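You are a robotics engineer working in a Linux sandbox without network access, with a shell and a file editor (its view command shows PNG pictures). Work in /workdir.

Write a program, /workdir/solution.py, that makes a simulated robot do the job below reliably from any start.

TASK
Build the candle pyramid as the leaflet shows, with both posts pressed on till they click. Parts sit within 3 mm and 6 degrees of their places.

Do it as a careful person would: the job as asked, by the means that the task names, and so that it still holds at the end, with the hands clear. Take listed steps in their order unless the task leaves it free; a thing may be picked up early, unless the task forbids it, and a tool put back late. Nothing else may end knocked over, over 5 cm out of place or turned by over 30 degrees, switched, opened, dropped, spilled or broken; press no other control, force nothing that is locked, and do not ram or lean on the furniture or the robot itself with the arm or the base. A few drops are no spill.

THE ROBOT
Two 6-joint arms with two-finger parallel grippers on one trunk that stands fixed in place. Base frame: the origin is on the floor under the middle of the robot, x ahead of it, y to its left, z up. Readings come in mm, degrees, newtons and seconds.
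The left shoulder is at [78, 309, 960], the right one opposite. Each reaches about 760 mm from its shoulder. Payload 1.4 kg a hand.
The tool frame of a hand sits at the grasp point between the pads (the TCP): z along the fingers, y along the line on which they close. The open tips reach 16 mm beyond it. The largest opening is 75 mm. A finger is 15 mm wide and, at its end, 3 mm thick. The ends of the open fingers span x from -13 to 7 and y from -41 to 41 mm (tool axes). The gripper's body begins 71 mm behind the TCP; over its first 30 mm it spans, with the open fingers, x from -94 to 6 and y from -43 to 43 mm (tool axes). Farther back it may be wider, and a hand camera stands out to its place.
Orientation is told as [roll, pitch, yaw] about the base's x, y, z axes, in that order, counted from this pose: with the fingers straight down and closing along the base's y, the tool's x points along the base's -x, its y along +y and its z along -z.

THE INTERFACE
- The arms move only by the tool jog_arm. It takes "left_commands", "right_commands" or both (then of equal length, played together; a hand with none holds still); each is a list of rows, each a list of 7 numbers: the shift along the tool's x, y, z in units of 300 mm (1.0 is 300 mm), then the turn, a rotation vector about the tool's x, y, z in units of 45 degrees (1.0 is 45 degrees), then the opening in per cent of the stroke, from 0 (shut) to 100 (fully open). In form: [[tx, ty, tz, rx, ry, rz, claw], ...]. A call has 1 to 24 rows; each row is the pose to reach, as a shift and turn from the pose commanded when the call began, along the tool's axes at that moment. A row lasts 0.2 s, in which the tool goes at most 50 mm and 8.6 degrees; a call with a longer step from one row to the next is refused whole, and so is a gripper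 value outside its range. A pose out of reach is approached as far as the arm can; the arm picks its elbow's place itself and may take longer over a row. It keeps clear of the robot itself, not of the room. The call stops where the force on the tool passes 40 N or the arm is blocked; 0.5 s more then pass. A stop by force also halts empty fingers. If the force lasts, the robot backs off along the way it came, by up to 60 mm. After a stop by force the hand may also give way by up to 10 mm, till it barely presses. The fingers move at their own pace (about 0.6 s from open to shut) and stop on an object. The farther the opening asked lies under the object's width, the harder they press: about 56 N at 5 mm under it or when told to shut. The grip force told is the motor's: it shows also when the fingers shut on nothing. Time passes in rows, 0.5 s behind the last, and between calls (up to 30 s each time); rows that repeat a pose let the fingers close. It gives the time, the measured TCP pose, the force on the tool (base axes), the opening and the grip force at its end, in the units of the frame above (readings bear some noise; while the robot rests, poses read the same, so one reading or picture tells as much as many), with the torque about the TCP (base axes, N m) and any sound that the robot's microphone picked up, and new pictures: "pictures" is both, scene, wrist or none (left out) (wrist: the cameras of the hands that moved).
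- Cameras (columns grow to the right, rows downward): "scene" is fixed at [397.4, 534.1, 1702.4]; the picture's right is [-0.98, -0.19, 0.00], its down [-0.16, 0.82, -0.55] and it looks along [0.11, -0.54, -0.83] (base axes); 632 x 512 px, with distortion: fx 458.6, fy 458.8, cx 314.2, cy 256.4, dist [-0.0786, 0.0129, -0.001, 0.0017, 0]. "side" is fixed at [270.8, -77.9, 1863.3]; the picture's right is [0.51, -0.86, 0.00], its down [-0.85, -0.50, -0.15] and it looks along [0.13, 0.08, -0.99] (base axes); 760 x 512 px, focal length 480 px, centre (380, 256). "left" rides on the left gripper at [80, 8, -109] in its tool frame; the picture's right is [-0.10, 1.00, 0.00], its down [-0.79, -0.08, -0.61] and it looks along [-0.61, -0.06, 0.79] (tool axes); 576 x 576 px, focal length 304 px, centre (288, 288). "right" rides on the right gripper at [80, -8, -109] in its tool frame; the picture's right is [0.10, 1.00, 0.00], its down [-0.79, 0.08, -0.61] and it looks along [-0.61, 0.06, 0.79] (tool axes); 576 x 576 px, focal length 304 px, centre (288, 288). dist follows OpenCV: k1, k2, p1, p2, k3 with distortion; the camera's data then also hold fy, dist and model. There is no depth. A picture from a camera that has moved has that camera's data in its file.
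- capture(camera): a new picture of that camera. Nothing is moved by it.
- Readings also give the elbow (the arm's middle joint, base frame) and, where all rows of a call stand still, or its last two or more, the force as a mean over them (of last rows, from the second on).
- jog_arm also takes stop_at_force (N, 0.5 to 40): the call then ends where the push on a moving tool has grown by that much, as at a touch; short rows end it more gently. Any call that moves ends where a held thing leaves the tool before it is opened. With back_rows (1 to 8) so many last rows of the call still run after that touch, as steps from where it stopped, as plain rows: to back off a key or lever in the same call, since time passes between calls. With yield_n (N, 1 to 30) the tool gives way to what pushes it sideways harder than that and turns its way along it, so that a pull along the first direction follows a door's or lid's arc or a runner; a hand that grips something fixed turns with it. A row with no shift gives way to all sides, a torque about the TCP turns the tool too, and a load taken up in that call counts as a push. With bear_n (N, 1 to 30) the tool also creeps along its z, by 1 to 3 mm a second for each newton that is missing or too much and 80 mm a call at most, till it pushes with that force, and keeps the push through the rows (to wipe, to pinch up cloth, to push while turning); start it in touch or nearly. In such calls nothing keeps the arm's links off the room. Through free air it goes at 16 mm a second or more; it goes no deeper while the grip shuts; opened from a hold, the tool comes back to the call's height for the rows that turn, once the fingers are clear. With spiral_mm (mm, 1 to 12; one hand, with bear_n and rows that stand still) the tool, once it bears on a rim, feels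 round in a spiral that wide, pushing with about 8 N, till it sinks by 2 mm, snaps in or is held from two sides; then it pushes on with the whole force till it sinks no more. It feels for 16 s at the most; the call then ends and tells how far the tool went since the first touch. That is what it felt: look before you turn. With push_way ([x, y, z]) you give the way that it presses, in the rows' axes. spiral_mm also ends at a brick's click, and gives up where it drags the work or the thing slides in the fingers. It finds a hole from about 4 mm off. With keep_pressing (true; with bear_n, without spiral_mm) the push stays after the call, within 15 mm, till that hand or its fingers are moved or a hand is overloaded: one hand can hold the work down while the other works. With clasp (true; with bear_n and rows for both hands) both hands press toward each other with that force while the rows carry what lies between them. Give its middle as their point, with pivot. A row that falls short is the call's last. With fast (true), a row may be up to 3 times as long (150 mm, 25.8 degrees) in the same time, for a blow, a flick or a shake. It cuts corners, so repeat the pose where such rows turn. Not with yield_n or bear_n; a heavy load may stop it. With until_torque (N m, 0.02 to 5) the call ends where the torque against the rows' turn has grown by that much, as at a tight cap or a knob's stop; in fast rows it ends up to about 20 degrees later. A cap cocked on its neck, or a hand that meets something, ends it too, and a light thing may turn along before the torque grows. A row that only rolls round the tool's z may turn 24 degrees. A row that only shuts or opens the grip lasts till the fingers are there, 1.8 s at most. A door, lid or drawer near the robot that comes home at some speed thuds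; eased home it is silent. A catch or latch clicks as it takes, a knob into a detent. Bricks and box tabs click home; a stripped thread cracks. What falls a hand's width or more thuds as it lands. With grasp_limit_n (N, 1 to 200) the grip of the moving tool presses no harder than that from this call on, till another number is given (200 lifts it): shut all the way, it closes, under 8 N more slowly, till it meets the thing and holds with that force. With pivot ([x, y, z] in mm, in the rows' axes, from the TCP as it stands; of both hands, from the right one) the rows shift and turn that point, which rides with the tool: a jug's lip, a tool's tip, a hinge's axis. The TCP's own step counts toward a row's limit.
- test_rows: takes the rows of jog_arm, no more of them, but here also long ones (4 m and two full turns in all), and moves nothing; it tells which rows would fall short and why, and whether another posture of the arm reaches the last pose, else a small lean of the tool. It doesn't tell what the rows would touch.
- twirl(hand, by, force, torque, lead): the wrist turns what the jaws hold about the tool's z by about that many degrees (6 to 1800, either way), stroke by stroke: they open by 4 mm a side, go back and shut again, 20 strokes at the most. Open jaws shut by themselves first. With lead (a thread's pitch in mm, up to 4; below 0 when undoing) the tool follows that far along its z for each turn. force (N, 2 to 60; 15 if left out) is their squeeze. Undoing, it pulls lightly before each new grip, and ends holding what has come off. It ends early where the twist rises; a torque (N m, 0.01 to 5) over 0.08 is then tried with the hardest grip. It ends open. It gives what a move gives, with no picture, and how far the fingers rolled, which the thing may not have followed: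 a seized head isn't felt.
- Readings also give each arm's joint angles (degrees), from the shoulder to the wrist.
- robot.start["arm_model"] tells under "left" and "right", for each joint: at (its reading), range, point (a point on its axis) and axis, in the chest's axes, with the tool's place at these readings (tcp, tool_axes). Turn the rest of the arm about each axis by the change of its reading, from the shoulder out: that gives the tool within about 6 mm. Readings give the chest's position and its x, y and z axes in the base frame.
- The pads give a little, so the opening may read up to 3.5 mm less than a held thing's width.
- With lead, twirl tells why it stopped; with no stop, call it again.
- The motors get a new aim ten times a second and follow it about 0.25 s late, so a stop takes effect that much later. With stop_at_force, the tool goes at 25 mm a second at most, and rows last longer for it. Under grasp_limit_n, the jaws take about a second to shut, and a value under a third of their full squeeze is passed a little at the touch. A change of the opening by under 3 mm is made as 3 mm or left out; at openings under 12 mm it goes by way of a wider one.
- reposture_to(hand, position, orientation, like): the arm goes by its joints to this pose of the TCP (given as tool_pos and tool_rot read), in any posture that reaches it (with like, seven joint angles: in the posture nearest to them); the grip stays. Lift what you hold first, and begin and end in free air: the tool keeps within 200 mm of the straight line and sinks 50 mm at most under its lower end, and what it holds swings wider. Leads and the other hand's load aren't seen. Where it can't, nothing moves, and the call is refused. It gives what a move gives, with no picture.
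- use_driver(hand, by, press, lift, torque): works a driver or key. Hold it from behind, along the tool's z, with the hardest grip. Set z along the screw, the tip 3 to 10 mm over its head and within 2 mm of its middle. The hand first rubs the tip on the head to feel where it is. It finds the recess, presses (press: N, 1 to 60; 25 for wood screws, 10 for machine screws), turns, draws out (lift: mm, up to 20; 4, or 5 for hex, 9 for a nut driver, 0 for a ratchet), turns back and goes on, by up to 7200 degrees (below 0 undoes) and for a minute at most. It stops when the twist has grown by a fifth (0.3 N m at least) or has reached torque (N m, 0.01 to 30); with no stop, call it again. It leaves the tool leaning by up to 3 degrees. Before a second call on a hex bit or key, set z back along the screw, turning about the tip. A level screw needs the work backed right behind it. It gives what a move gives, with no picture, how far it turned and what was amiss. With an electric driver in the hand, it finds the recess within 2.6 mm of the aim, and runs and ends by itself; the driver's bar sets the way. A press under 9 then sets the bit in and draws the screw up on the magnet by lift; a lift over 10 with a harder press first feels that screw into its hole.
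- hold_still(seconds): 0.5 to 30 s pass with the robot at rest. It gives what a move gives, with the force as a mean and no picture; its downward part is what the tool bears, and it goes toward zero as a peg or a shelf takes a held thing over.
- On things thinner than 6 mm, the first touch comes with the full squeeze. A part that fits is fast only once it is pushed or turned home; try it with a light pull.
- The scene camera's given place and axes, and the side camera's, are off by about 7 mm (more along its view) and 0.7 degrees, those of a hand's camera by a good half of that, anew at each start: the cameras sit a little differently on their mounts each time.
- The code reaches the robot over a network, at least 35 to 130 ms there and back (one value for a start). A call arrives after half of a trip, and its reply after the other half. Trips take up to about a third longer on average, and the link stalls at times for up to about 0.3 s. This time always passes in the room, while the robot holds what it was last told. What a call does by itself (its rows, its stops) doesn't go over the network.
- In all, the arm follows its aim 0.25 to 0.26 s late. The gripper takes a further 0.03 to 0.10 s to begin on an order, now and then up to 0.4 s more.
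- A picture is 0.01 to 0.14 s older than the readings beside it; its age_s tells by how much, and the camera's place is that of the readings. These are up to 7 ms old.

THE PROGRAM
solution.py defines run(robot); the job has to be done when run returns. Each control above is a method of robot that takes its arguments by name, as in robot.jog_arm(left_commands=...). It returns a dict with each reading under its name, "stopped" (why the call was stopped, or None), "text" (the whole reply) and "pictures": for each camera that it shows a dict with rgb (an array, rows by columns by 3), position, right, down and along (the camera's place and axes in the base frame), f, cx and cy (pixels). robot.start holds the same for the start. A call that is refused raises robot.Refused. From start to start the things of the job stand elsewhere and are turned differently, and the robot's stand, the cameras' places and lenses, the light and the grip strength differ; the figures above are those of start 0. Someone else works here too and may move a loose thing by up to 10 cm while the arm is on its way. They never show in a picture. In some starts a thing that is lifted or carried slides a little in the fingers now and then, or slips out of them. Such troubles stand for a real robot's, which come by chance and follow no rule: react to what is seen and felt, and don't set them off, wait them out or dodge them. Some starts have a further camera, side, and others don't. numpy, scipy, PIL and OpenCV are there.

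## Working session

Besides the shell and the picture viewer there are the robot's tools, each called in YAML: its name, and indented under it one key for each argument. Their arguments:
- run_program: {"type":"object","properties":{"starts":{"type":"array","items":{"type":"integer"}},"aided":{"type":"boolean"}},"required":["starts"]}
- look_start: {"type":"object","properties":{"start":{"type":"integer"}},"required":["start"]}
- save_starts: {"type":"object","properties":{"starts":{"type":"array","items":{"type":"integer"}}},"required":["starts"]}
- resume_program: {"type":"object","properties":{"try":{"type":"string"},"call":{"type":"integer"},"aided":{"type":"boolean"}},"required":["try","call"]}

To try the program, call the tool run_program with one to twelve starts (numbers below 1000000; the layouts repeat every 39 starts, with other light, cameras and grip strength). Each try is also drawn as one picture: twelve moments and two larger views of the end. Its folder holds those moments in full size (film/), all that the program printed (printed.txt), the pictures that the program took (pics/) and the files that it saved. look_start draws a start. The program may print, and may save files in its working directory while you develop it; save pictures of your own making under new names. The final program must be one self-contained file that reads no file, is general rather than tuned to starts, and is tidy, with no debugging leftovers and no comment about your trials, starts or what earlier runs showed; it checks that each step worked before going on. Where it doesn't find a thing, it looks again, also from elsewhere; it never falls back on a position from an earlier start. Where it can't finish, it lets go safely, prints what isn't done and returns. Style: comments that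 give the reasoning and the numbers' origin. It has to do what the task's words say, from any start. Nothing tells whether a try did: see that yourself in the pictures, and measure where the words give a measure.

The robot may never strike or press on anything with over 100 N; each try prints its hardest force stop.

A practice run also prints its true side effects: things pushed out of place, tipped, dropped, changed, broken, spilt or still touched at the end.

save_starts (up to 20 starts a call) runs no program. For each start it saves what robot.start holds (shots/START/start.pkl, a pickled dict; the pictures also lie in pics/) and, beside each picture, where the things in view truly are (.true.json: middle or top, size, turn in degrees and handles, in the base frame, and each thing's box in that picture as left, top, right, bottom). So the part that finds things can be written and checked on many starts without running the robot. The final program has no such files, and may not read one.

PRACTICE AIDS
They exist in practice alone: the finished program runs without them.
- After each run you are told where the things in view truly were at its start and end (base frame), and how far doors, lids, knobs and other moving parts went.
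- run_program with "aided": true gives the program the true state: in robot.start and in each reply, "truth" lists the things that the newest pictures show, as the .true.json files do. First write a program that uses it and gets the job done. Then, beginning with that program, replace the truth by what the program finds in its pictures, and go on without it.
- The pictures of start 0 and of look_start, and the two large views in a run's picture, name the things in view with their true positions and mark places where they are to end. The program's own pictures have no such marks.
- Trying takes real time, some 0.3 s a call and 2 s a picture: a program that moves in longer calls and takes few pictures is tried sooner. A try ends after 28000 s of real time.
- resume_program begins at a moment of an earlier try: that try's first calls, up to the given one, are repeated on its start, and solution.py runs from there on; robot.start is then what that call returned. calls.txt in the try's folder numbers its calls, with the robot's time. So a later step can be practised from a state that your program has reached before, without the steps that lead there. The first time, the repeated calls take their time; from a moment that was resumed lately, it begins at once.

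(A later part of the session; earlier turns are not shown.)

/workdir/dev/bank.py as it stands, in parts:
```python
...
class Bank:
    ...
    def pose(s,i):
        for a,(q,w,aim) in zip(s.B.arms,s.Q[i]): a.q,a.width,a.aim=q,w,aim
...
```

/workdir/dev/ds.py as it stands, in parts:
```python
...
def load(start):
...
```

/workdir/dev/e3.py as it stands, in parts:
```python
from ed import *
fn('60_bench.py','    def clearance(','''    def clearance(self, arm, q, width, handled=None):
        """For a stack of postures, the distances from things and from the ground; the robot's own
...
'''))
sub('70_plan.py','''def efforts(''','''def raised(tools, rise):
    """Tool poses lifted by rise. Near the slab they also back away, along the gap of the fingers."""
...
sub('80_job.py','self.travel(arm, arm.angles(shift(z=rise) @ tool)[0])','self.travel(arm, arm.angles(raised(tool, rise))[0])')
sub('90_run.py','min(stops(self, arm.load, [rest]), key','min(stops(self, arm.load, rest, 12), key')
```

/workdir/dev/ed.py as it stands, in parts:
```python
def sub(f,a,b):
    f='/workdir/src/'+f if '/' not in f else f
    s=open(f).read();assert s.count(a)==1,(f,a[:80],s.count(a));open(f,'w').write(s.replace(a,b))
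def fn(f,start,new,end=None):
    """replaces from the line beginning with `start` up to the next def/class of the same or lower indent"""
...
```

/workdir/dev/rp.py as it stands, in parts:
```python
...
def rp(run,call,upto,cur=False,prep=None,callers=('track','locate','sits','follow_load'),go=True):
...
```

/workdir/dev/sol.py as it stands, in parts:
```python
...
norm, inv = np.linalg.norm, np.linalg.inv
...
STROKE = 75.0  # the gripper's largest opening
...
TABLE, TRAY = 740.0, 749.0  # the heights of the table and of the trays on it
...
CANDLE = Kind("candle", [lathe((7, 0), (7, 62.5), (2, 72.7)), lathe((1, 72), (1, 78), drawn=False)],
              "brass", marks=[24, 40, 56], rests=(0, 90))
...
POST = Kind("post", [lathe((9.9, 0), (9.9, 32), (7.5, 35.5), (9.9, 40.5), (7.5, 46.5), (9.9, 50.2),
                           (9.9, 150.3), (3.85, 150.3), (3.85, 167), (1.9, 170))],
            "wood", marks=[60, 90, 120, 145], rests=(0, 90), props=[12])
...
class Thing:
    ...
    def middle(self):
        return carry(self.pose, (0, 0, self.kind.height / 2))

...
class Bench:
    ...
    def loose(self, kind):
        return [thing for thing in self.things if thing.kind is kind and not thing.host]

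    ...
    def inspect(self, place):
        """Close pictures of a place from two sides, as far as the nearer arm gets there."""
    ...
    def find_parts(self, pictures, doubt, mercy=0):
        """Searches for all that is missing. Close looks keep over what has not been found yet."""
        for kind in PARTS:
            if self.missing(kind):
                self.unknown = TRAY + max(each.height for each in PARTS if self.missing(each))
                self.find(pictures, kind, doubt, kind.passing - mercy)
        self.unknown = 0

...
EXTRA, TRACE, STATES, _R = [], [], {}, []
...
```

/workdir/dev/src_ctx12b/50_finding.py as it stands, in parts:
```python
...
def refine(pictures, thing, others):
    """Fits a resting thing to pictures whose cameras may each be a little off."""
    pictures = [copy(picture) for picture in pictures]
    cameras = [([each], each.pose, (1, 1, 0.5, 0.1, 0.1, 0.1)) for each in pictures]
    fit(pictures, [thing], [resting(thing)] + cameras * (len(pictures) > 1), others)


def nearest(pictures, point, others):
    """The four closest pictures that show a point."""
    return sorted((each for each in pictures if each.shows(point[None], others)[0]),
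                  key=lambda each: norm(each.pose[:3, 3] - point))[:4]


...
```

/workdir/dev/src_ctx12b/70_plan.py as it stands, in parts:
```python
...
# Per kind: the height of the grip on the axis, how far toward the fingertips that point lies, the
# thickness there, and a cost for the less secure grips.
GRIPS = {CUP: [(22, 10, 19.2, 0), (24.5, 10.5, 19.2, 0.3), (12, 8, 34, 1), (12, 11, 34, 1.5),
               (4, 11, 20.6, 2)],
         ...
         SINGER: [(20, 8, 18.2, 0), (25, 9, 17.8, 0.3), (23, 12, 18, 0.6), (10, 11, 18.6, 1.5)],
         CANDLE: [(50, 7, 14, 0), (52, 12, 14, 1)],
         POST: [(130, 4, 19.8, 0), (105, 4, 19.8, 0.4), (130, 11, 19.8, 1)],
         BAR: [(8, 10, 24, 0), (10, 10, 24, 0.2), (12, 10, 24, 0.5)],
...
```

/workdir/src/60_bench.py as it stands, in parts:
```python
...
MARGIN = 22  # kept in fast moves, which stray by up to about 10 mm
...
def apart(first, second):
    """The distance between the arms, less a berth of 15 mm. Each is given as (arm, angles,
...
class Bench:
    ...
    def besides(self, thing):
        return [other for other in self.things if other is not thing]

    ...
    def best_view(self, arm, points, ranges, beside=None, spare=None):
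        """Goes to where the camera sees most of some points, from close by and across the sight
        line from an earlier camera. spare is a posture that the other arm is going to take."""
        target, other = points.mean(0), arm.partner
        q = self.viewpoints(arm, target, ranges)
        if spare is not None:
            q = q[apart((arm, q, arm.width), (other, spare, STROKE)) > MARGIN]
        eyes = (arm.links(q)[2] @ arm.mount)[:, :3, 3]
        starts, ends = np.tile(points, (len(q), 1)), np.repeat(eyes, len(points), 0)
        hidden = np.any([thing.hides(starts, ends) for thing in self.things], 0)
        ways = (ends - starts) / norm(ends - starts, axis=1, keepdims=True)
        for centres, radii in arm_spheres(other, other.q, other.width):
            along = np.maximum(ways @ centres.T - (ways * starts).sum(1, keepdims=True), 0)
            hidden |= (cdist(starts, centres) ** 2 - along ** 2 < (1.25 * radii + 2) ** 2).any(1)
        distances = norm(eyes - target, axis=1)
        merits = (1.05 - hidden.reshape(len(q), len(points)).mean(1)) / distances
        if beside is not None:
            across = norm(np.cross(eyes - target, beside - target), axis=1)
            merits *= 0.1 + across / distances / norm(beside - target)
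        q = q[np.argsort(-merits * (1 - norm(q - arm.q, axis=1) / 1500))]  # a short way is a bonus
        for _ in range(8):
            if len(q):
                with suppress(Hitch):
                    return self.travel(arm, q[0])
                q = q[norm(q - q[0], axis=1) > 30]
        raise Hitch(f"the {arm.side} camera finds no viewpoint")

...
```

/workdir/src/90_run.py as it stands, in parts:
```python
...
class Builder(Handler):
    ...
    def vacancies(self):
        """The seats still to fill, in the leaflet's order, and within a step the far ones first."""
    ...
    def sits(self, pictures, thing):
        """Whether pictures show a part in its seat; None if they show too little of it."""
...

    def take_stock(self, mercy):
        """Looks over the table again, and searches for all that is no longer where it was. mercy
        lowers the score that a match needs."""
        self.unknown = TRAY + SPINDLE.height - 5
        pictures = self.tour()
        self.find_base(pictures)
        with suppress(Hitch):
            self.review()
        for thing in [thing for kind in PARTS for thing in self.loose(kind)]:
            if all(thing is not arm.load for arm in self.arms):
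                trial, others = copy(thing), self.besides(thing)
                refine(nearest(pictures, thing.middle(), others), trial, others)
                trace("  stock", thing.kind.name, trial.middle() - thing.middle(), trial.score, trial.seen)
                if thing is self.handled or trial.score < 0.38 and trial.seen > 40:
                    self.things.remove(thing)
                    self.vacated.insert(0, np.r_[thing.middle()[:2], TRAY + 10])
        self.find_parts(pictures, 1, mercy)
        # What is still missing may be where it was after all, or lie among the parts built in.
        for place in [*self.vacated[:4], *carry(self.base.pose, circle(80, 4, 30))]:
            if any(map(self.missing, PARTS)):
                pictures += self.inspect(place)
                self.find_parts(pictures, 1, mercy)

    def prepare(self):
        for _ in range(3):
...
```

```bash
cd /workdir/dev; tail -9 /tmp/a.txt; python - <<'E'
from ed import *
sub('70_plan.py','''         CANDLE: [(50, 7, 14, 0), (52, 12, 14, 1)],
''','''         CANDLE: [(50, 7, 14, 0), (52, 12, 14, 1), *[(z, 12.5, 14, 2) for z in (12, 32, 60)]],
''')
sub('60_bench.py','''        if spare is not None:
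            q = q[apart((arm, q, arm.width), (other, spare, STROKE)) > MARGIN]
''','''        if spare is not None:  # in a push that arm's aim leads it by a further 10 mm
            q = q[apart((arm, q, arm.width), (other, spare, STROKE)) > MARGIN + 10]
''')
sub('90_run.py','''    def take_stock(self, mercy):
''','''    def reclaim(self, pictures, thing):
        """Counts a loose part as built in if it is in a vacant seat after all. A post does not
        count without its click."""
        for kind, host, place, _ in list(self.vacancies()):
            if kind is thing.kind is not POST and norm(
                    thing.pose[:3, 3] - self.place(host, place)[:3, 3]) < 12:
                thing.host, thing.seat = host, place
                if not self.sits(pictures, thing):
                    thing.host = thing.seat = None

    def take_stock(self, mercy):
''')
sub('90_run.py','''                trial, others = copy(thing), self.besides(thing)
                refine(nearest(pictures, thing.middle(), others), trial, others)
''','''                trial, others = copy(thing), self.besides(thing)
                views = nearest(pictures, thing.middle(), others)
                refine(views, trial, others)
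''')
sub('90_run.py','''                    self.vacated.insert(0, np.r_[thing.middle()[:2], TRAY + 10])
''','''                    self.vacated.insert(0, np.r_[thing.middle()[:2], TRAY + 10])
                elif trial.seen > 40:
                    self.reclaim(views, thing)
''')
E
python build.py lib; sed -n 110,184p ../src/50_finding.py; (timeout 500 python sim.py 3 4 15 27 > /tmp/b.txt 2>&1 &); timeout 500 python sim.py 1 16 22 36; sleep 10; cat /tmp/b.txt
```

```text
8 72 old inf (0s) new 30 (22s) new2 15 (11s)
9 68 old inf (0s) new 24 (21s) new2 14 (13s)
10 62 old 25 (8s) new 25 (21s) new2 13 (11s)
11 80 old 31 (8s) new 31 (22s) new2 15 (10s)
12 98 old 5 (0s) new 5 (1s) new2 5 (1s)
13 93 old 29 (8s) new 14 (11s) new2 14 (11s)
14 89 old inf (0s) new 32 (22s) new2 31 (21s)
15 73 old inf (0s) new 30 (17s) new2 16 (11s)
16 72 old inf (0s) new 26 (21s) new2 13 (11s)
    for a thing that stands, then those for one that lies flat."""
    places = []
    for marks in [kind.marks] + [[kind.rise(tilt)] for tilt in kind.rests if 85 < tilt < 95]:
        ayes, views = np.mean([votes(pictures, ground.reshape(-1, 3) + (0, 0, mark), kind.colour)
                               for mark in marks], 0)
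        share = (ayes / (views + 0.5)).reshape(GROUND.shape[:2])
        # A patch of the right size stands out from its surroundings, unlike a cloth of its colour.
        share = (cv2.GaussianBlur(share, (0, 0), kind.patch / 5)
                 - cv2.GaussianBlur(share, (0, 0), kind.patch * 0.8))
        peaks = (share == cv2.dilate(share, np.ones((11, 11)))) & (share > 0.04)
        places += list(ground[peaks][np.argsort(-share[peaks])][:count])
    return places


def sight_base(picture, guess=None):
    """The base's pose as one picture shows it, though the camera may be 7 degrees off."""
    best = Thing(BASE, None)
    for place in candidates([picture], BASE, GROUND, 10) if guess is None else [None]:
        tries = [Thing(BASE, pose) for pose in ([guess] if place is None else
                                                rest_poses(BASE, 0, np.r_[place[:2], TABLE])[::4])]
        for thing in sorted(tries, key=lambda thing: -snap([picture], thing, []))[:2]:
            fit([picture], [thing], [resting(thing, 30, 30, 6)], [], (8, 6, 5, 4, 3, 2, 1.5, 1, 1))
            thing.score *= min(thing.seen / 350, 1)  # a whole outline has about 800 points
            best = max(best, thing, key=lambda thing: thing.score)
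        if best.score > 0.55:
            break
    return best


def plausible(pictures, thing, others):
    """1 if a thing shows its colour and was seen from within 400 mm. Unless it was seen from as
    close as 200 mm, it also needs table or tray around it, which folds of cloth have not."""
    patch = np.concatenate([circle(thing.kind.patch, 12, mark) for mark in thing.kind.marks])
    ayes, views = votes(pictures, carry(thing.pose, patch), thing.kind.colour, others)
    around = circle(thing.extent() + 10, 24, GROUND_LEVEL) + thing.middle() * (1, 1, 0)
    bare, seen = np.sum([votes(pictures, around, colour, [thing, *others])
                         for colour in ("grey", "wood")], (0, 2))
    distance = min(norm(picture.pose[:3, 3] - thing.middle()) for picture in pictures)
    shares = [ayes.sum() / (views.sum() + 1) / 0.2, 400 / distance,
              (2 * bare + 4) / (seen + 4) / 0.75]
    return np.prod(np.minimum(shares, 1) ** (1, 2, np.clip(distance / 100 - 2, 0, 2)))


def refine(pictures, thing, others):
    """Fits a resting thing to pictures whose cameras may each be a little off."""
    pictures = [copy(picture) for picture in pictures]
    cameras = [([each], each.pose, (1, 1, 0.5, 0.1, 0.1, 0.1)) for each in pictures]
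    fit(pictures, [thing], [resting(thing)] + cameras * (len(pictures) > 1), others)


def nearest(pictures, point, others):
    """The four closest pictures that show a point."""
    return sorted((each for each in pictures if each.shows(point[None], others)[0]),
                  key=lambda each: norm(each.pose[:3, 3] - point))[:4]


def recognise(pictures, kind, place, others, hunch=None):
    """The best reading of what the nearest pictures show at a place as a thing of this kind.
    hunch is the pose in which other pictures seemed to show it."""
    pictures = nearest(pictures, place + (0, 0, np.mean(kind.marks)), others)
    best, levels = Thing(kind, shift(*place)), (TABLE - GROUND_LEVEL, TRAY - GROUND_LEVEL)
    for tilt in (*kind.rests, *kind.props) if pictures else []:
        hiding = others + [Thing(HOLDERS[kind], shift(*place[:2], TRAY))
                           for _ in range(kind in HOLDERS and not tilt)]
        tries = [Thing(kind, pose) for pose in rest_poses(kind, tilt, place)]
        tries = sorted(tries, key=lambda thing: -snap(pictures, thing, hiding, 7, levels))[:3]
        for thing in tries + [Thing(kind, hunch)] * (hunch is not None and not tilt):
            refine(pictures, thing, hiding)
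            thing.score *= min(thing.seen / 150, 1) * plausible(pictures, thing, hiding)
            # Even with one side up on a tray's edge, a small thing leans by over 17 degrees.
            if thing.score > best.score and not tilt > 17 > lean(thing.pose):
                best = thing
        if best.score > 0.55 and not tilt:
            break
    return best
1 OK [341.  52.] -91 |cup 3 1 1 1 |tur 0 |sin 7 0 1 |can 0 <locate candle seen 49> 0 0 <locate candle seen 49> 0 |pos 0(24)s10 0(16)s8 |bar 1(16) |spi 1(36) |fan 0(16) <sits fan seen 0> calls 627 cpu 40
16 OK [343. -25.] -91 |cup 1 1 1 2 |tur 0 |sin 0 0 3 |can 0 <locate candle seen 49> 0 <locate candle seen 48> 0 <locate candle seen 49> 0 |pos 0(12)s9 0(8)s7 |bar 1(8) |spi 1(32) |fan 0(20) calls 625 cpu 32
22 OK [510. -40.] 0 |cup 4 1 0 1 |tur 0 |sin 14* 6 0 1 |can 1 <locate candle seen 47> <locate candle seen 49> 1 <locate candle seen 47> 0 <locate candle seen 49> 0 <locate candle seen 46> |pos 1(36)s17 1(32)s15 |bar 3(24) |spi 2(48) |fan 2(44) <sits fan seen 0> calls 642 cpu 40
36 OK [441. 110.] 79 |cup 1 1 1 1 |tur 0 |sin 10* 4 1 1 |can 0 <locate candle seen 49> 0 <locate candle seen 48> 0 <locate candle seen 48> 0 |pos 2(40)s20 1(28)s12 |bar 1(28) |spi 3(56) |fan 0(20) <sits candle seen 48> <sits fan seen 0> calls 648 cpu 44
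3 OK [437.  15.] -6 |cup 2 1 1 1 |tur 0 |sin 5 0 1 |can 0 <locate candle seen 47> 0 <locate candle seen 46> 0 0 <locate candle seen 48> |pos 1(32)s15 0(12)s9 |bar 2(24) |spi 2(44) |fan 1(28) <sits fan seen 0> calls 621 cpu 33
4 OK [460. -90.] 0 |cup 1 1 0 1 |tur 0 |sin 9* 3 0 0 |can 0 <locate candle seen 47> 0 <locate candle seen 46> 0 <locate candle seen 48> 0 <locate candle seen 46> |pos 0(20)s10 0(20)s9 |bar 2(20) |spi 1(36) |fan 2(44) <sits fan seen 0> calls 647 cpu 40
15 OK [397.  71.] -92 |cup 9* 2 1 1 1 |tur 0 |sin 7 0 1 |can 0 0 <locate candle seen 47> 0 <locate candle seen 49> 0 |pos 1(32)s14 0(24)s9 |bar 2(28) |spi 2(44) |fan 0(20) <sits fan seen 0> calls 646 cpu 40
27 OK [379.  -9.] 1 |cup 1 1 1 1 |tur 0 |sin 8 1 1 |can 0 <locate candle seen 46> 0 <locate candle seen 48> 0 0 <locate candle seen 49> |pos 0(8)s8 0(20)s10 |bar 1(16) |spi 1(36) |fan 1(24) <sits fan seen 0> calls 641 cpu 39
```

```bash
cd /workdir/dev; python - <<'E'
from ed import *
sub('70_plan.py','''# thickness there, and a cost for the less secure grips.
''','''# thickness there, and a cost for the less secure grips, which get a thing out of a tight spot.
''')
E
cd ..; cat exp/full.py; cat dev/build.py; python dev/build.py dev exp/full.py 043_start405:764
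```

```text
LIMIT = (5000, 4)
"""build.py dev [exp/file.py] [RUN:CALL] | final | lib: concatenates src/*.py (+ experiment + recorder) into solution.py"""
import sys,glob,os,re
os.chdir('/workdir')
src=''.join(open(f).read() for f in sorted(glob.glob('src/*.py')))
open('dev/sol.py','w').write(src+open('dev/rec.py').read())
a=sys.argv[1:]
if a==['lib']: sys.exit()
if a!=['final']:
    for f in [f for f in a if ':' in f]:
        import pickle,zlib,base64
        run,n=f.split(':');d=sorted(glob.glob('runs/'+run+'*'),key=len)[0];S=pickle.load(open(d+'/states.pkl','rb'))[int(n)]
        src+='\nSTATE = '+repr(base64.b85encode(S).decode())+'\n';print('resume',d,'at call',pickle.loads(zlib.decompress(S))['call'])
        src=src.replace('builder = Builder(robot)','builder = load_state(robot, STATE)').replace('        builder.prepare()\n','')
    src+=''.join('\n'+open(f).read() for f in a if f.endswith('.py'))+open('dev/rec.py').read()
else: src=re.sub(r'(?m)^ *(trace|checkpoint)\(.*\n','',src).rstrip()+'\n'
open('solution.py','w').write(src)
print(len(src.split('\n')),'lines')
resume runs/043_start405 at call 764
2175 lines
```

resume_program:
  try: "043_start405"
  call: 764
  aided: true

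```text
start 405: the program ran to its end; ended at 2616 s after 523 calls; force stops 0; side effects: none; picture: runs/044_start405/film.png
truly, at the start (base frame, mm): pyramid base middle [397.0, 72.0, 761.0], turned 178.0 degrees; brass candle cup middle [510.0, 478.0, 755.0], turned 172.0 degrees; pyramid candle middle [395.0, 415.0, 786.0], turned -90.0 degrees; brass candle cup middle [307.0, 355.0, 762.0], turned -13.0 degrees; pyramid candle middle [395.0, 355.0, 786.0], turned -90.0 degrees; brass candle cup middle [325.0, 295.0, 762.0], turned -90.0 degrees; pyramid candle middle [395.0, 295.0, 786.0], turned -90.0 degrees; brass candle cup middle [340.0, 227.0, 762.0], turned 51.0 degrees; pyramid candle middle [395.0, 235.0, 786.0], turned -90.0 degrees; turntable middle [332.0, -148.0, 769.0], turned -88.0 degrees; carol singer middle [310.0, -279.0, 775.0], turned -140.0 degrees; carol singer middle [422.0, -372.0, 749.0], turned -2.0 degrees; carol singer middle [346.0, -319.0, 775.0], turned -47.0 degrees; cross bar middle [437.0, -203.0, 758.0], turned -88.0 degrees; spindle middle [535.0, -282.0, 839.0], turned -88.0 degrees; fan wheel middle [520.0, 325.0, 768.0], turned -90.0 degrees
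truly, at the end (base frame, mm): pyramid base middle [397.0, 72.0, 761.0], turned 178.0 degrees; brass candle cup middle [454.0, 140.0, 775.0], turned 105.0 degrees; pyramid candle middle [454.0, 140.0, 811.0], turned -129.0 degrees; brass candle cup middle [344.0, 144.0, 775.0], turned -58.0 degrees; pyramid candle middle [449.0, 0.0, 811.0], turned -138.0 degrees; brass candle cup middle [450.0, 0.0, 775.0], turned -127.0 degrees; pyramid candle middle [344.0, 144.0, 811.0], turned -62.0 degrees; brass candle cup middle [340.0, 3.0, 775.0], turned -6.0 degrees; pyramid candle middle [340.0, 3.0, 811.0], turned -77.0 degrees; turntable middle [397.0, 72.0, 788.0], turned -67.0 degrees; carol singer middle [366.0, 59.0, 801.0], turned -139.0 degrees; carol singer middle [423.0, 52.0, 801.0], turned 129.0 degrees; carol singer middle [400.0, 105.0, 801.0], turned 28.0 degrees; cross bar middle [397.0, 72.0, 921.0], turned 178.0 degrees; spindle middle [397.0, 72.0, 878.0], turned -34.0 degrees; fan wheel middle [397.0, 71.0, 972.0], turned -177.0 degrees
Looking again, as no arm can bring a candle to its place.
Looking again, as no arm can bring a candle to its place.
Looking again, as no arm can bring a candle to its place.
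Looking again, as the left arm stopped: the fan has slipped out.
The fan's hub stands 1.0 mm off the pyramid's axis.
The candle pyramid is built.
523 JUDGE worst 1.2 2 turned post unseen
calls 524 pics 163 real 1174 cpu 153
```

```bash
cd /workdir; grep -v "sits\|turn \|track\| load\| look " runs/044_start405/trace.txt | head -90
```

```text
0 == candle call 764
0 plan candle [375.0 125.4 770.7] 89.79 inf
0 HITCH no arm can bring a candle to its place
52   stock fan [0.7 0.5 -0.5] 0.73 519
52   stock post [0.2 0.4 -0.4] 0.74 961
52   stock post [0.3 1.5 -1.3] 0.75 878
52   stock spindle [0.2 -0.1 -0.1] 0.81 403
52   stock candle [-1.3 1.2 -0.2] 0.75 190
52   stock bar [0.0 -0.8 0.8] 0.75 758
52 == candle call 816
52 plan candle [375.0 125.4 770.7] 89.79 inf
52 HITCH no arm can bring a candle to its place
102   stock fan [-0.2 -0.2 0.4] 0.70 518
102   stock post [0.2 0.4 -0.7] 0.70 972
102   stock post [0.2 1.1 -1.3] 0.70 915
102   stock spindle [-1.2 0.7 0.2] 0.79 500
102   stock candle [-1.0 1.1 -0.7] 0.69 245
102   stock bar [0.3 0.9 0.3] 0.79 799
102 == candle call 866
102 plan candle [375.0 125.4 770.7] 89.79 inf
102 HITCH no arm can bring a candle to its place
152   stock fan [0.6 0.3 -1.0] 0.71 519
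152   stock post [-0.1 0.3 -0.4] 0.71 739
152   stock post [-0.6 0.2 -0.8] 0.70 932
152   stock spindle [-0.0 0.5 -0.5] 0.79 481
152   stock candle [-1.0 -0.6 -1.1] 0.71 228
152   stock bar [0.4 0.0 -0.4] 0.75 720
152 == candle call 916
152 plan candle [375.0 125.4 770.7] 89.79 33.59
152   left tilt 92.00 stop
157   locate [-2.4 -0.6 -0.1] 0.49 770.58
160   locate [-0.7 -0.3 -0.0] 0.49 770.54
161   at [-2.8 0.6 -2.2 0.6 -0.1 0.7]
162   at [-3.2 -0.1 -0.1 0.7 -0.2 0.6]
163   at [0.7 0.0 -0.2 0.9 -1.3 0.7]
165   width 13.00 14
176   locate [-2.3 1.6 -2.9] 0.54 755.90
176 == candle call 940
176 plan candle [348.4 283.7 755.9] 85.08 3.66
176   left tilt 60.00 
179   locate [-0.2 -1.8 2.9] 0.61 758.82
182   locate [-0.2 -0.2 -0.0] 0.52 758.81
183   at [-1.8 0.2 0.1 1.7 0.5 -0.3]
185   width 13.20 14
201   mouth [-0.0 1.1 -1.9 0.5 -0.1 -0.4]
202   sunk [-2.0 2.1 -6.1 1.0 0.3 -0.5]
203   again [0.7 -0.4 -14.5 0.5 -0.1 -0.3]
204   relaxed [0.9 -0.6 -14.8 0.5 -0.1 -0.4]
209 == post call 973
209 plan post [530.4 -195.4 833.6] 0.53 0.82
209   right tilt 32.00 
215   locate [-0.7 -0.8 0.5] 0.61 834.14
218   locate [-0.4 1.2 -0.2] 0.60 833.98
219   at [-2.5 -1.3 -4.6 -0.2 0.6 -0.2]
220   at [0.9 2.2 1.6 0.7 -0.6 0.1]
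222   width 18.80 19.80
237   mouth [-0.2 -1.0 -1.6 -0.2 -0.1 -0.4]
238   sunk [0.9 -0.7 -1.7 -0.1 -0.3 -0.5]
239   again [-0.9 -0.5 -13.5 -0.5 0.5 -0.3]
240   relaxed [-0.7 -0.3 -13.3 -0.5 0.4 -0.4]
241   press 8 [-1.4 1.0 1.2 -0.5 0.4 -0.3]  [0.0 3.0 1.9 3.7 -0.2 0.0]
242   press 14 [-0.4 -0.1 0.8 -0.5 0.4 -0.4]  [0.1 5.2 3.3 6.6 -0.4 0.0]
243   press 20 [-0.9 -0.2 -0.1 -0.5 0.5 -0.4] snap [0.1 7.5 4.8 9.3 -0.5 0.1]
248 == post call 1012
248 plan post [528.2 -116.1 834.6] 0.12 0.27
248   right tilt 24.00 
254   locate [-0.5 0.3 -0.2] 0.66 834.41
257   locate [-0.3 -0.3 -0.6] 0.60 833.84
258   at [-2.7 -1.4 -3.8 -0.9 0.3 -0.5]
259   at [1.0 0.6 0.6 -0.2 -0.8 -0.3]
261   width 19.00 19.80
277   mouth [0.3 -0.5 0.2 -0.0 0.5 -0.1]
278   sunk [-0.5 -0.3 -3.5 -0.3 0.7 0.0]
279   again [-0.2 -0.3 -13.9 -0.9 1.0 0.1]
280   relaxed [-0.7 0.3 -13.9 -0.9 1.1 0.1]
281   press 8 [-0.7 1.1 0.6 -0.8 1.0 0.2]  [0.0 2.5 1.7 2.2 -0.1 0.0]
282   press 14 [-0.9 -0.6 -0.6 -1.0 1.1 -0.0] snap [0.1 4.3 2.9 3.7 -0.2 0.0]
287 == bar call 1051
287 plan bar [434.8 -203.4 758.7] 0.54 1.69
287   right tilt 28.00 
294   locate [1.8 -0.3 0.4] 0.62 759.12
297   locate [-0.6 -0.4 -0.7] 0.55 758.42
298   at [-0.3 -1.3 0.5 0.3 0.1 -0.0]
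300   width 23.50 24.00
316   mouth [-0.2 -0.8 -1.8 -0.7 0.0 -0.1]
317   sunk [0.3 -0.9 -2.2 -0.7 -0.0 -0.1]
318   again [-0.2 1.2 -18.8 -2.0 1.0 0.0]
319   again [0.9 0.5 -20.0 -2.3 1.1 -0.1]
320   again [0.5 1.0 -20.4 -2.5 1.3 -0.1]
321   again [0.1 1.1 -20.5 -2.7 1.4 0.0]
```

View /workdir/runs/044_start405/film.png

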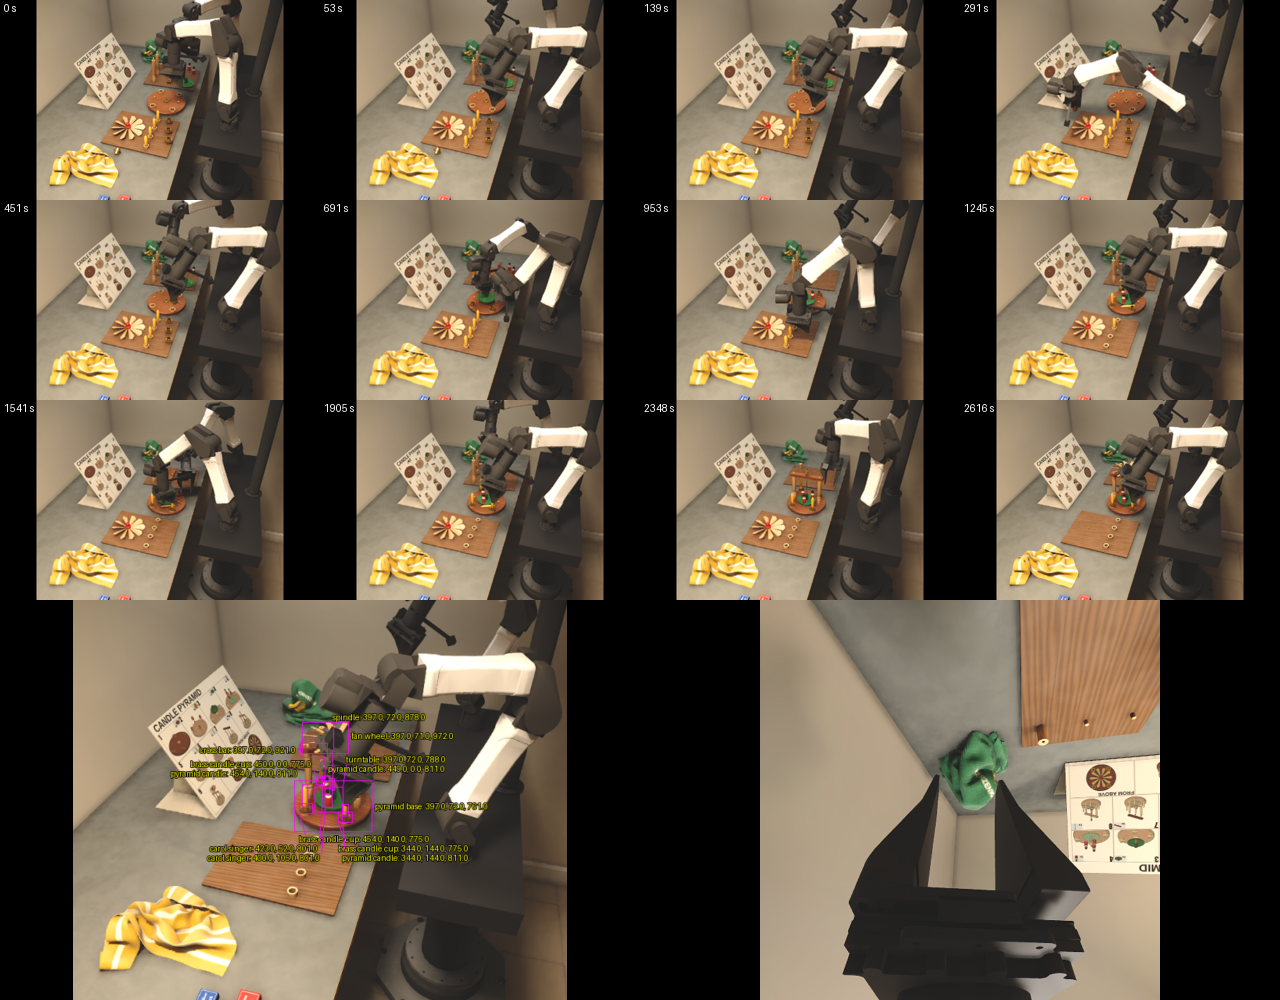

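```bash
cd /workdir/dev; python - <<'E'
from ed import *
sub('90_run.py','''                elif trial.seen > 40:
                    self.reclaim(views, thing)
''','''                elif trial.seen > 40:
                    thing.pose = trial.pose
                    self.reclaim(views, thing)
''')
E
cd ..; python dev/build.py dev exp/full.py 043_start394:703
```

```text
resume runs/043_start394 at call 703
2176 lines
```

resume_program:
  try: "043_start394"
  call: 703
  aided: true

```text
start 394: the program ran to its end; ended at 1982 s after 320 calls; force stops 0; side effects: none; picture: runs/045_start394/film.png
truly, at the start (base frame, mm): pyramid base middle [460.0, -90.0, 761.0], turned -90.0 degrees; brass candle cup middle [475.0, 203.0, 762.0], turned 13.0 degrees; pyramid candle middle [402.0, 258.0, 786.0], turned -90.0 degrees; brass candle cup middle [332.0, 198.0, 762.0], turned -90.0 degrees; pyramid candle middle [402.0, 198.0, 786.0], turned -90.0 degrees; brass candle cup middle [312.0, -57.0, 753.0], turned -21.0 degrees; pyramid candle middle [402.0, 138.0, 786.0], turned -90.0 degrees; brass candle cup middle [457.0, 59.0, 762.0], turned -48.0 degrees; pyramid candle middle [402.0, 78.0, 786.0], turned -90.0 degrees; turntable middle [352.0, -297.0, 769.0], turned -90.0 degrees; carol singer middle [414.0, -419.0, 775.0], turned 170.0 degrees; carol singer middle [280.0, -469.0, 766.0], turned -130.0 degrees; carol singer middle [385.0, -523.0, 749.0], turned 179.0 degrees; cross bar middle [471.0, -309.0, 758.0], turned -92.0 degrees; spindle middle [550.0, -436.0, 839.0], turned -90.0 degrees; fan wheel middle [601.0, 226.0, 768.0], turned -176.0 degrees
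truly, at the end (base frame, mm): pyramid base middle [459.0, -89.0, 761.0], turned -91.0 degrees; brass candle cup middle [388.0, -142.0, 775.0], turned -36.0 degrees; pyramid candle middle [387.0, -142.0, 811.0], turned -136.0 degrees; brass candle cup middle [390.0, -32.0, 775.0], turned -128.0 degrees; pyramid candle middle [390.0, -32.0, 811.0], turned -124.0 degrees; brass candle cup middle [530.0, -35.0, 775.0], turned -47.0 degrees; pyramid candle middle [528.0, -145.0, 811.0], turned -127.0 degrees; brass candle cup middle [528.0, -145.0, 775.0], turned -103.0 degrees; pyramid candle middle [531.0, -35.0, 811.0], turned -100.0 degrees; turntable middle [459.0, -89.0, 788.0], turned -55.0 degrees; carol singer middle [456.0, -56.0, 801.0], turned -95.0 degrees; carol singer middle [432.0, -108.0, 801.0], turned -38.0 degrees; carol singer middle [489.0, -103.0, 801.0], turned -30.0 degrees; cross bar middle [458.0, -89.0, 921.0], turned 89.0 degrees; spindle middle [458.0, -89.0, 878.0], turned -47.0 degrees; fan wheel middle [457.0, -88.0, 972.0], turned 145.0 degrees
Looking again, as the singer is not where it was.
The fan's hub stands 2.0 mm off the pyramid's axis.
The candle pyramid is built.
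320 JUDGE worst 2.2 2 turned post unseen
calls 321 pics 94 real 897 cpu 83
```

```bash
cd /workdir; grep -v "turn \|track\| load\| look " runs/045_start394/trace.txt | head -70
```

```text
0 == singer call 703
10   locate [-1.3 0.1 0.7] 0.51 757.51
10 plan singer [461.1 -60.4 795.1] 4.29 13.06
10   right tilt 32.00 stop
16   locate [3.6 -0.6 0.1] 0.19 795.19
16 HITCH the singer is not where it was
70   sits turntable [0.2 0.3 0.3] 0.03 0.68 310
70   sits post [-0.0 0.1 -0.1] 0.07 0.70 369
70   sits post [-0.1 -0.0 -0.0] 0.03 0.73 399
70   sits candle [-0.0 -0.1 -0.5] 0.74 0.65 53
70   sits candle [-0.2 -0.2 1.4] 0.30 0.59 111
70   sits candle [-0.3 0.2 0.8] 0.13 0.65 109
70   sits candle [-0.0 -0.7 0.7] 1.04 0.56 76
70   sits singer [0.5 0.7 0.9] 0.05 0.73 296
70   sits singer [0.2 -0.1 0.9] 0.16 0.74 329
70   sits cup [0.1 0.5 -1.1] 0.57 0.66 194
70   sits cup [-0.1 -1.1 -0.1] 1.39 0.68 121
70   sits cup [0.7 -0.4 -0.8] 0.97 0.69 247
70   sits cup [0.2 -0.6 0.2] 2.01 0.70 142
70   stock fan [-0.9 -0.6 0.7] 0.82 509
70   stock spindle [0.2 -0.9 -0.2] 0.69 462
70   stock bar [-2.9 -0.3 1.3] 0.73 793
70   stock singer [0.8 2.0 0.6] 0.46 578
83 found singer [460.6 -58.8 799.4] 0.38 0.54
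83 == singer call 786
83 plan singer [460.6 -58.8 799.4] 0.38 6.75
83   right tilt 44.00 
86   locate [4.2 4.0 0.4] 0.64 799.82
89   locate [0.8 -0.5 0.2] 0.44 799.99
90   at [-1.0 -5.7 -8.4 -2.0 0.4 -0.8]
91   at [-1.2 -5.5 -7.9 -1.9 0.5 -0.7]
92   at [-1.7 -4.3 -8.1 -1.9 0.5 -0.6]
94   width 16.50 18.00
109   mouth [-0.3 0.4 0.2 -0.7 0.7 0.8]
110   sunk [-0.6 0.6 -2.1 -0.8 0.8 0.9]
111   again [0.1 -0.5 -9.5 -1.0 1.1 0.8]
112   relaxed [0.8 -0.7 -9.5 -0.9 1.0 0.7]
117   sits singer [-1.3 -0.4 0.2] 0.28 0.66 300
117 == bar call 820
117 plan bar [390.6 -344.4 758.8] 0.37 1.32
117   right tilt 16.00 
124   locate [-0.1 0.2 -0.9] 0.55 757.87
127   locate [0.3 0.5 0.2] 0.48 758.08
128   at [-1.0 0.2 -1.1 -0.4 0.1 0.2]
130   width 23.40 24.00
146   mouth [-0.8 1.5 1.5 0.2 0.5 -0.0]
147   sunk [0.0 2.9 -0.8 0.6 0.8 -0.1]
148   again [0.2 2.4 -2.3 0.7 1.2 0.0]
149   again [0.5 1.5 -2.8 0.7 1.9 0.0]
150   again [0.7 1.0 -2.9 0.8 2.5 0.0]
151   again [0.6 1.0 -4.0 0.8 3.3 0.0]
152   relaxed [0.1 2.0 -1.6 1.2 3.4 -0.0]
165   mouth [-1.0 2.2 -2.4 1.0 1.0 0.1]
166   sunk [-1.3 2.8 -6.6 0.9 1.6 0.1]
167   again [0.4 -0.1 -18.9 0.0 2.5 -0.1]
168   again [0.4 1.0 -19.9 0.1 2.6 -0.0]
169   again [-0.1 0.1 -21.1 -0.2 2.8 0.1]
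170   again [0.3 0.1 -21.4 -0.3 2.7 0.1]
171   relaxed [0.0 1.3 -19.7 0.1 2.8 0.0]
176   sits bar [-0.1 -1.0 0.4] 0.42 0.66 293
176 == spindle call 879
176 plan spindle [548.4 -438.9 837.3] 1.07 1.16
176   right tilt 36.00 
183   locate [-2.6 0.2 1.8] 0.61 839.16
186   locate [0.2 1.7 -0.4] 0.70 838.73
187   at [-0.2 1.7 -1.1 0.2 0.2 -0.4]
189   width 12.90 13.60
204   mouth [2.2 1.0 10.4 0.5 -0.7 -0.1]
205   mouth [-0.8 -1.0 -0.3 -0.3 0.9 -0.1]
206   sunk [0.1 0.7 -5.4 -0.4 1.3 -0.0]
```

```bash
cd /workdir/dev; python - <<'E'
from ed import *
fn('90_run.py','    def reclaim(','''    def reclaim(self, pictures):
        """Counts a loose part as built in if it is in a vacant seat after all. A post does not
        count without its click."""
        for kind, host, place, _ in list(self.vacancies()):
            for thing in self.loose(kind) * (kind is not POST):
                if norm(thing.pose[:3, 3] - self.place(host, place)[:3, 3]) < 12:
                    thing.host, thing.seat = host, place
                    if not self.sits(nearest(pictures, thing.middle(), self.besides(thing)), thing):
                        thing.host = thing.seat = None
''')
sub('90_run.py','''                views = nearest(pictures, thing.middle(), others)
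                refine(views, trial, others)
''','''                refine(nearest(pictures, thing.middle(), others), trial, others)
''')
sub('90_run.py','''                    thing.pose = trial.pose
                    self.reclaim(views, thing)
''','''                    thing.pose = trial.pose
''')
sub('90_run.py','''                pictures += self.inspect(place)
                self.find_parts(pictures, 1, mercy)
''','''                pictures += self.inspect(place)
                self.find_parts(pictures, 1, mercy)
        self.reclaim(pictures)
''')
E
python build.py lib; sed -n '/def reclaim/,/def prepare/p' ../src/90_run.py; cat > t45.py <<'E'
from rp import *
try: M=rp('045_start394',0+1,84,cur=True)
except Exception as e:
    import traceback;traceback.print_exc();M=sys.modules['m']
print('\n'.join(M.TRACE[-12:]))
E
python - <<'E'
import pickle;print(sorted(pickle.load(open('/workdir/runs/045_start394/states.pkl','rb'))))
E
timeout 500 python t45.py
```

```text
    def reclaim(self, pictures):
        """Counts a loose part as built in if it is in a vacant seat after all. A post does not
        count without its click."""
        for kind, host, place, _ in list(self.vacancies()):
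            for thing in self.loose(kind) * (kind is not POST):
                if norm(thing.pose[:3, 3] - self.place(host, place)[:3, 3]) < 12:
                    thing.host, thing.seat = host, place
                    if not self.sits(nearest(pictures, thing.middle(), self.besides(thing)), thing):
                        thing.host = thing.seat = None

    def take_stock(self, mercy):
        """Looks over the table again, and searches for all that is no longer where it was. mercy
        lowers the score that a match needs."""
        self.unknown = TRAY + SPINDLE.height - 5
        pictures = self.tour()
        self.find_base(pictures)
        with suppress(Hitch):
            self.review()
        for thing in [thing for kind in PARTS for thing in self.loose(kind)]:
            if all(thing is not arm.load for arm in self.arms):
                trial, others = copy(thing), self.besides(thing)
                refine(nearest(pictures, thing.middle(), others), trial, others)
                trace("  stock", thing.kind.name, trial.middle() - thing.middle(), trial.score, trial.seen)
                if thing is self.handled or trial.score < 0.38 and trial.seen > 40:
                    self.things.remove(thing)
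                    self.vacated.insert(0, np.r_[thing.middle()[:2], TRAY + 10])
                elif trial.seen > 40:
                    thing.pose = trial.pose
        self.find_parts(pictures, 1, mercy)
        # What is still missing may be where it was after all, or lie among the parts built in.
        for place in [*self.vacated[:4], *carry(self.base.pose, circle(80, 4, 30))]:
            if any(map(self.missing, PARTS)):
                pictures += self.inspect(place)
                self.find_parts(pictures, 1, mercy)
        self.reclaim(pictures)

    def prepare(self):
[0, 83, 117, 176, 223, 258]
70   sits cup [-0.1 -1.1 -0.1] 1.39 0.68 121
70   sits cup [0.7 -0.4 -0.8] 0.97 0.69 247
70   sits cup [0.2 -0.6 0.2] 2.01 0.70 142
70   stock fan [-0.9 -0.6 0.7] 0.82 509
70   stock spindle [0.2 -0.9 -0.2] 0.69 462
70   stock bar [-2.9 -0.3 1.3] 0.73 793
70   stock singer [0.8 2.0 0.6] 0.46 578
83 found singer [460.6 -58.8 799.4] 0.38 0.54
83   sits singer [0.3 -2.2 1.3] 1.99 0.42 668
83 == bar call 786
83 plan bar [390.6 -344.4 758.8] 0.37 1.15
83   right tilt 12.00 
```

```bash
cd /workdir; python dev/build.py final; cp -r src dev/src_ctx13a; cp solution.py dev/final_b.py; awk 'length>100{print FILENAME": "FNR}' solution.py; grep -n "trace\|checkpoint\|pickle\|open(" solution.py; python -m pyflakes solution.py 2>&1 | head; python -c "import solution" && echo ok; diff dev/final_a.py solution.py | grep -c '^[<>]'; sed -n 1,60p solution.py; python -c "
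print([(n,n%39) for n in range(468,507)])"; ls -d runs/0[34]* | sed 's/.*start//' | awk '{print $1%39}' | sort -n | uniq -c | awk '{printf "%s:%s ",$2,$1}'
```

```text
2063 lines
python3.13: No module named pyflakes
ok
77
"""Builds the candle pyramid in the leaflet's order: cups, turntable, singers, candles, posts,
cross bar, spindle and fan.

The arms are soft and read some mm and degrees wrong, while the seats leave about a mm of play.
So nothing is done by the readings alone:
- The hand cameras survey the table. Their views of the base calibrate the arms. The parts are
  found by colour, and confirmed by fitting their outlines to the edges in the pictures.
- For each seat a planner picks the part, the arm and the hold. A part that lies on its side, or
  that no one hold brings to its seat, is put down and taken anew on the way.
- The part is lowered into its seat while the other hand's camera watches from the side. Part and
  seat are fitted in the same pictures, so the arms' errors drop out.
- Each step is checked. Whatever goes amiss raises a Hitch; the table is then looked over again,
  and the work goes on from what is seen.
"""
from contextlib import suppress
from copy import copy
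from itertools import chain, islice, product

import cv2
import numpy as np
from scipy.ndimage import distance_transform_edt
from scipy.optimize import least_squares
from scipy.sparse.csgraph import dijkstra
from scipy.spatial.distance import cdist
from scipy.spatial.transform import Rotation

# --------------------------------------------------------------------------------------------
# Poses are 4 x 4 matrices in mm; angles are in degrees. Most helpers also take stacks of them.
# --------------------------------------------------------------------------------------------

norm, inv = np.linalg.norm, np.linalg.inv


def shift(x=0.0, y=0.0, z=0.0):
    place = np.stack(np.broadcast_arrays(x, y, z), -1)
    pose = np.tile(np.eye(4), place.shape[:-1] + (1, 1))
    pose[..., :3, 3] = place
    return pose


def turn(axis, degrees):
    i, j = {"x": (1, 2), "y": (2, 0), "z": (0, 1)}[axis]
    angle = np.radians(degrees)
    pose = np.tile(np.eye(4), np.shape(angle) + (1, 1))
    pose[..., i, i] = pose[..., j, j] = np.cos(angle)
    pose[..., j, i], pose[..., i, j] = np.sin(angle), -np.sin(angle)
    return pose


def carry(pose, points):
    """Points given in the frame of a pose, in the frame that the pose is given in."""
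    return np.asarray(points) @ np.swapaxes(pose[..., :3, :3], -1, -2) + (
        pose[..., None, :3, 3] if pose.ndim > 2 else pose[:3, 3])


def nudged(pose, step, centre):
    """The pose after a shift (step[:3]) and a turn (rotation vector step[3:]) about a centre."""
    move = shift(*(centre + step[:3]))
    move[:3, :3] = Rotation.from_rotvec(step[3:], degrees=True).as_matrix()
    return move @ shift(*-centre) @ pose
[(468, 0), (469, 1), (470, 2), (471, 3), (472, 4), (473, 5), (474, 6), (475, 7), (476, 8), (477, 9), (478, 10), (479, 11), (480, 12), (481, 13), (482, 14), (483, 15), (484, 16), (485, 17), (486, 18), (487, 19), (488, 20), (489, 21), (490, 22), (491, 23), (492, 24), (493, 25), (494, 26), (495, 27), (496, 28), (497, 29), (498, 30), (499, 31), (500, 32), (501, 33), (502, 34), (503, 35), (504, 36), (505, 37), (506, 38)]
0:5 1:3 2:4 3:3 4:4 5:1 6:3 7:1 8:1 9:1 10:2 11:3 12:1 13:4 14:1 15:3 16:6 17:2 18:5 19:1 20:3 21:2 22:5 23:3 24:2 25:2 26:2 27:2 28:1 29:2 30:1 31:1 32:1 33:2 34:1 35:2 36:2 37:3 38:3 
```

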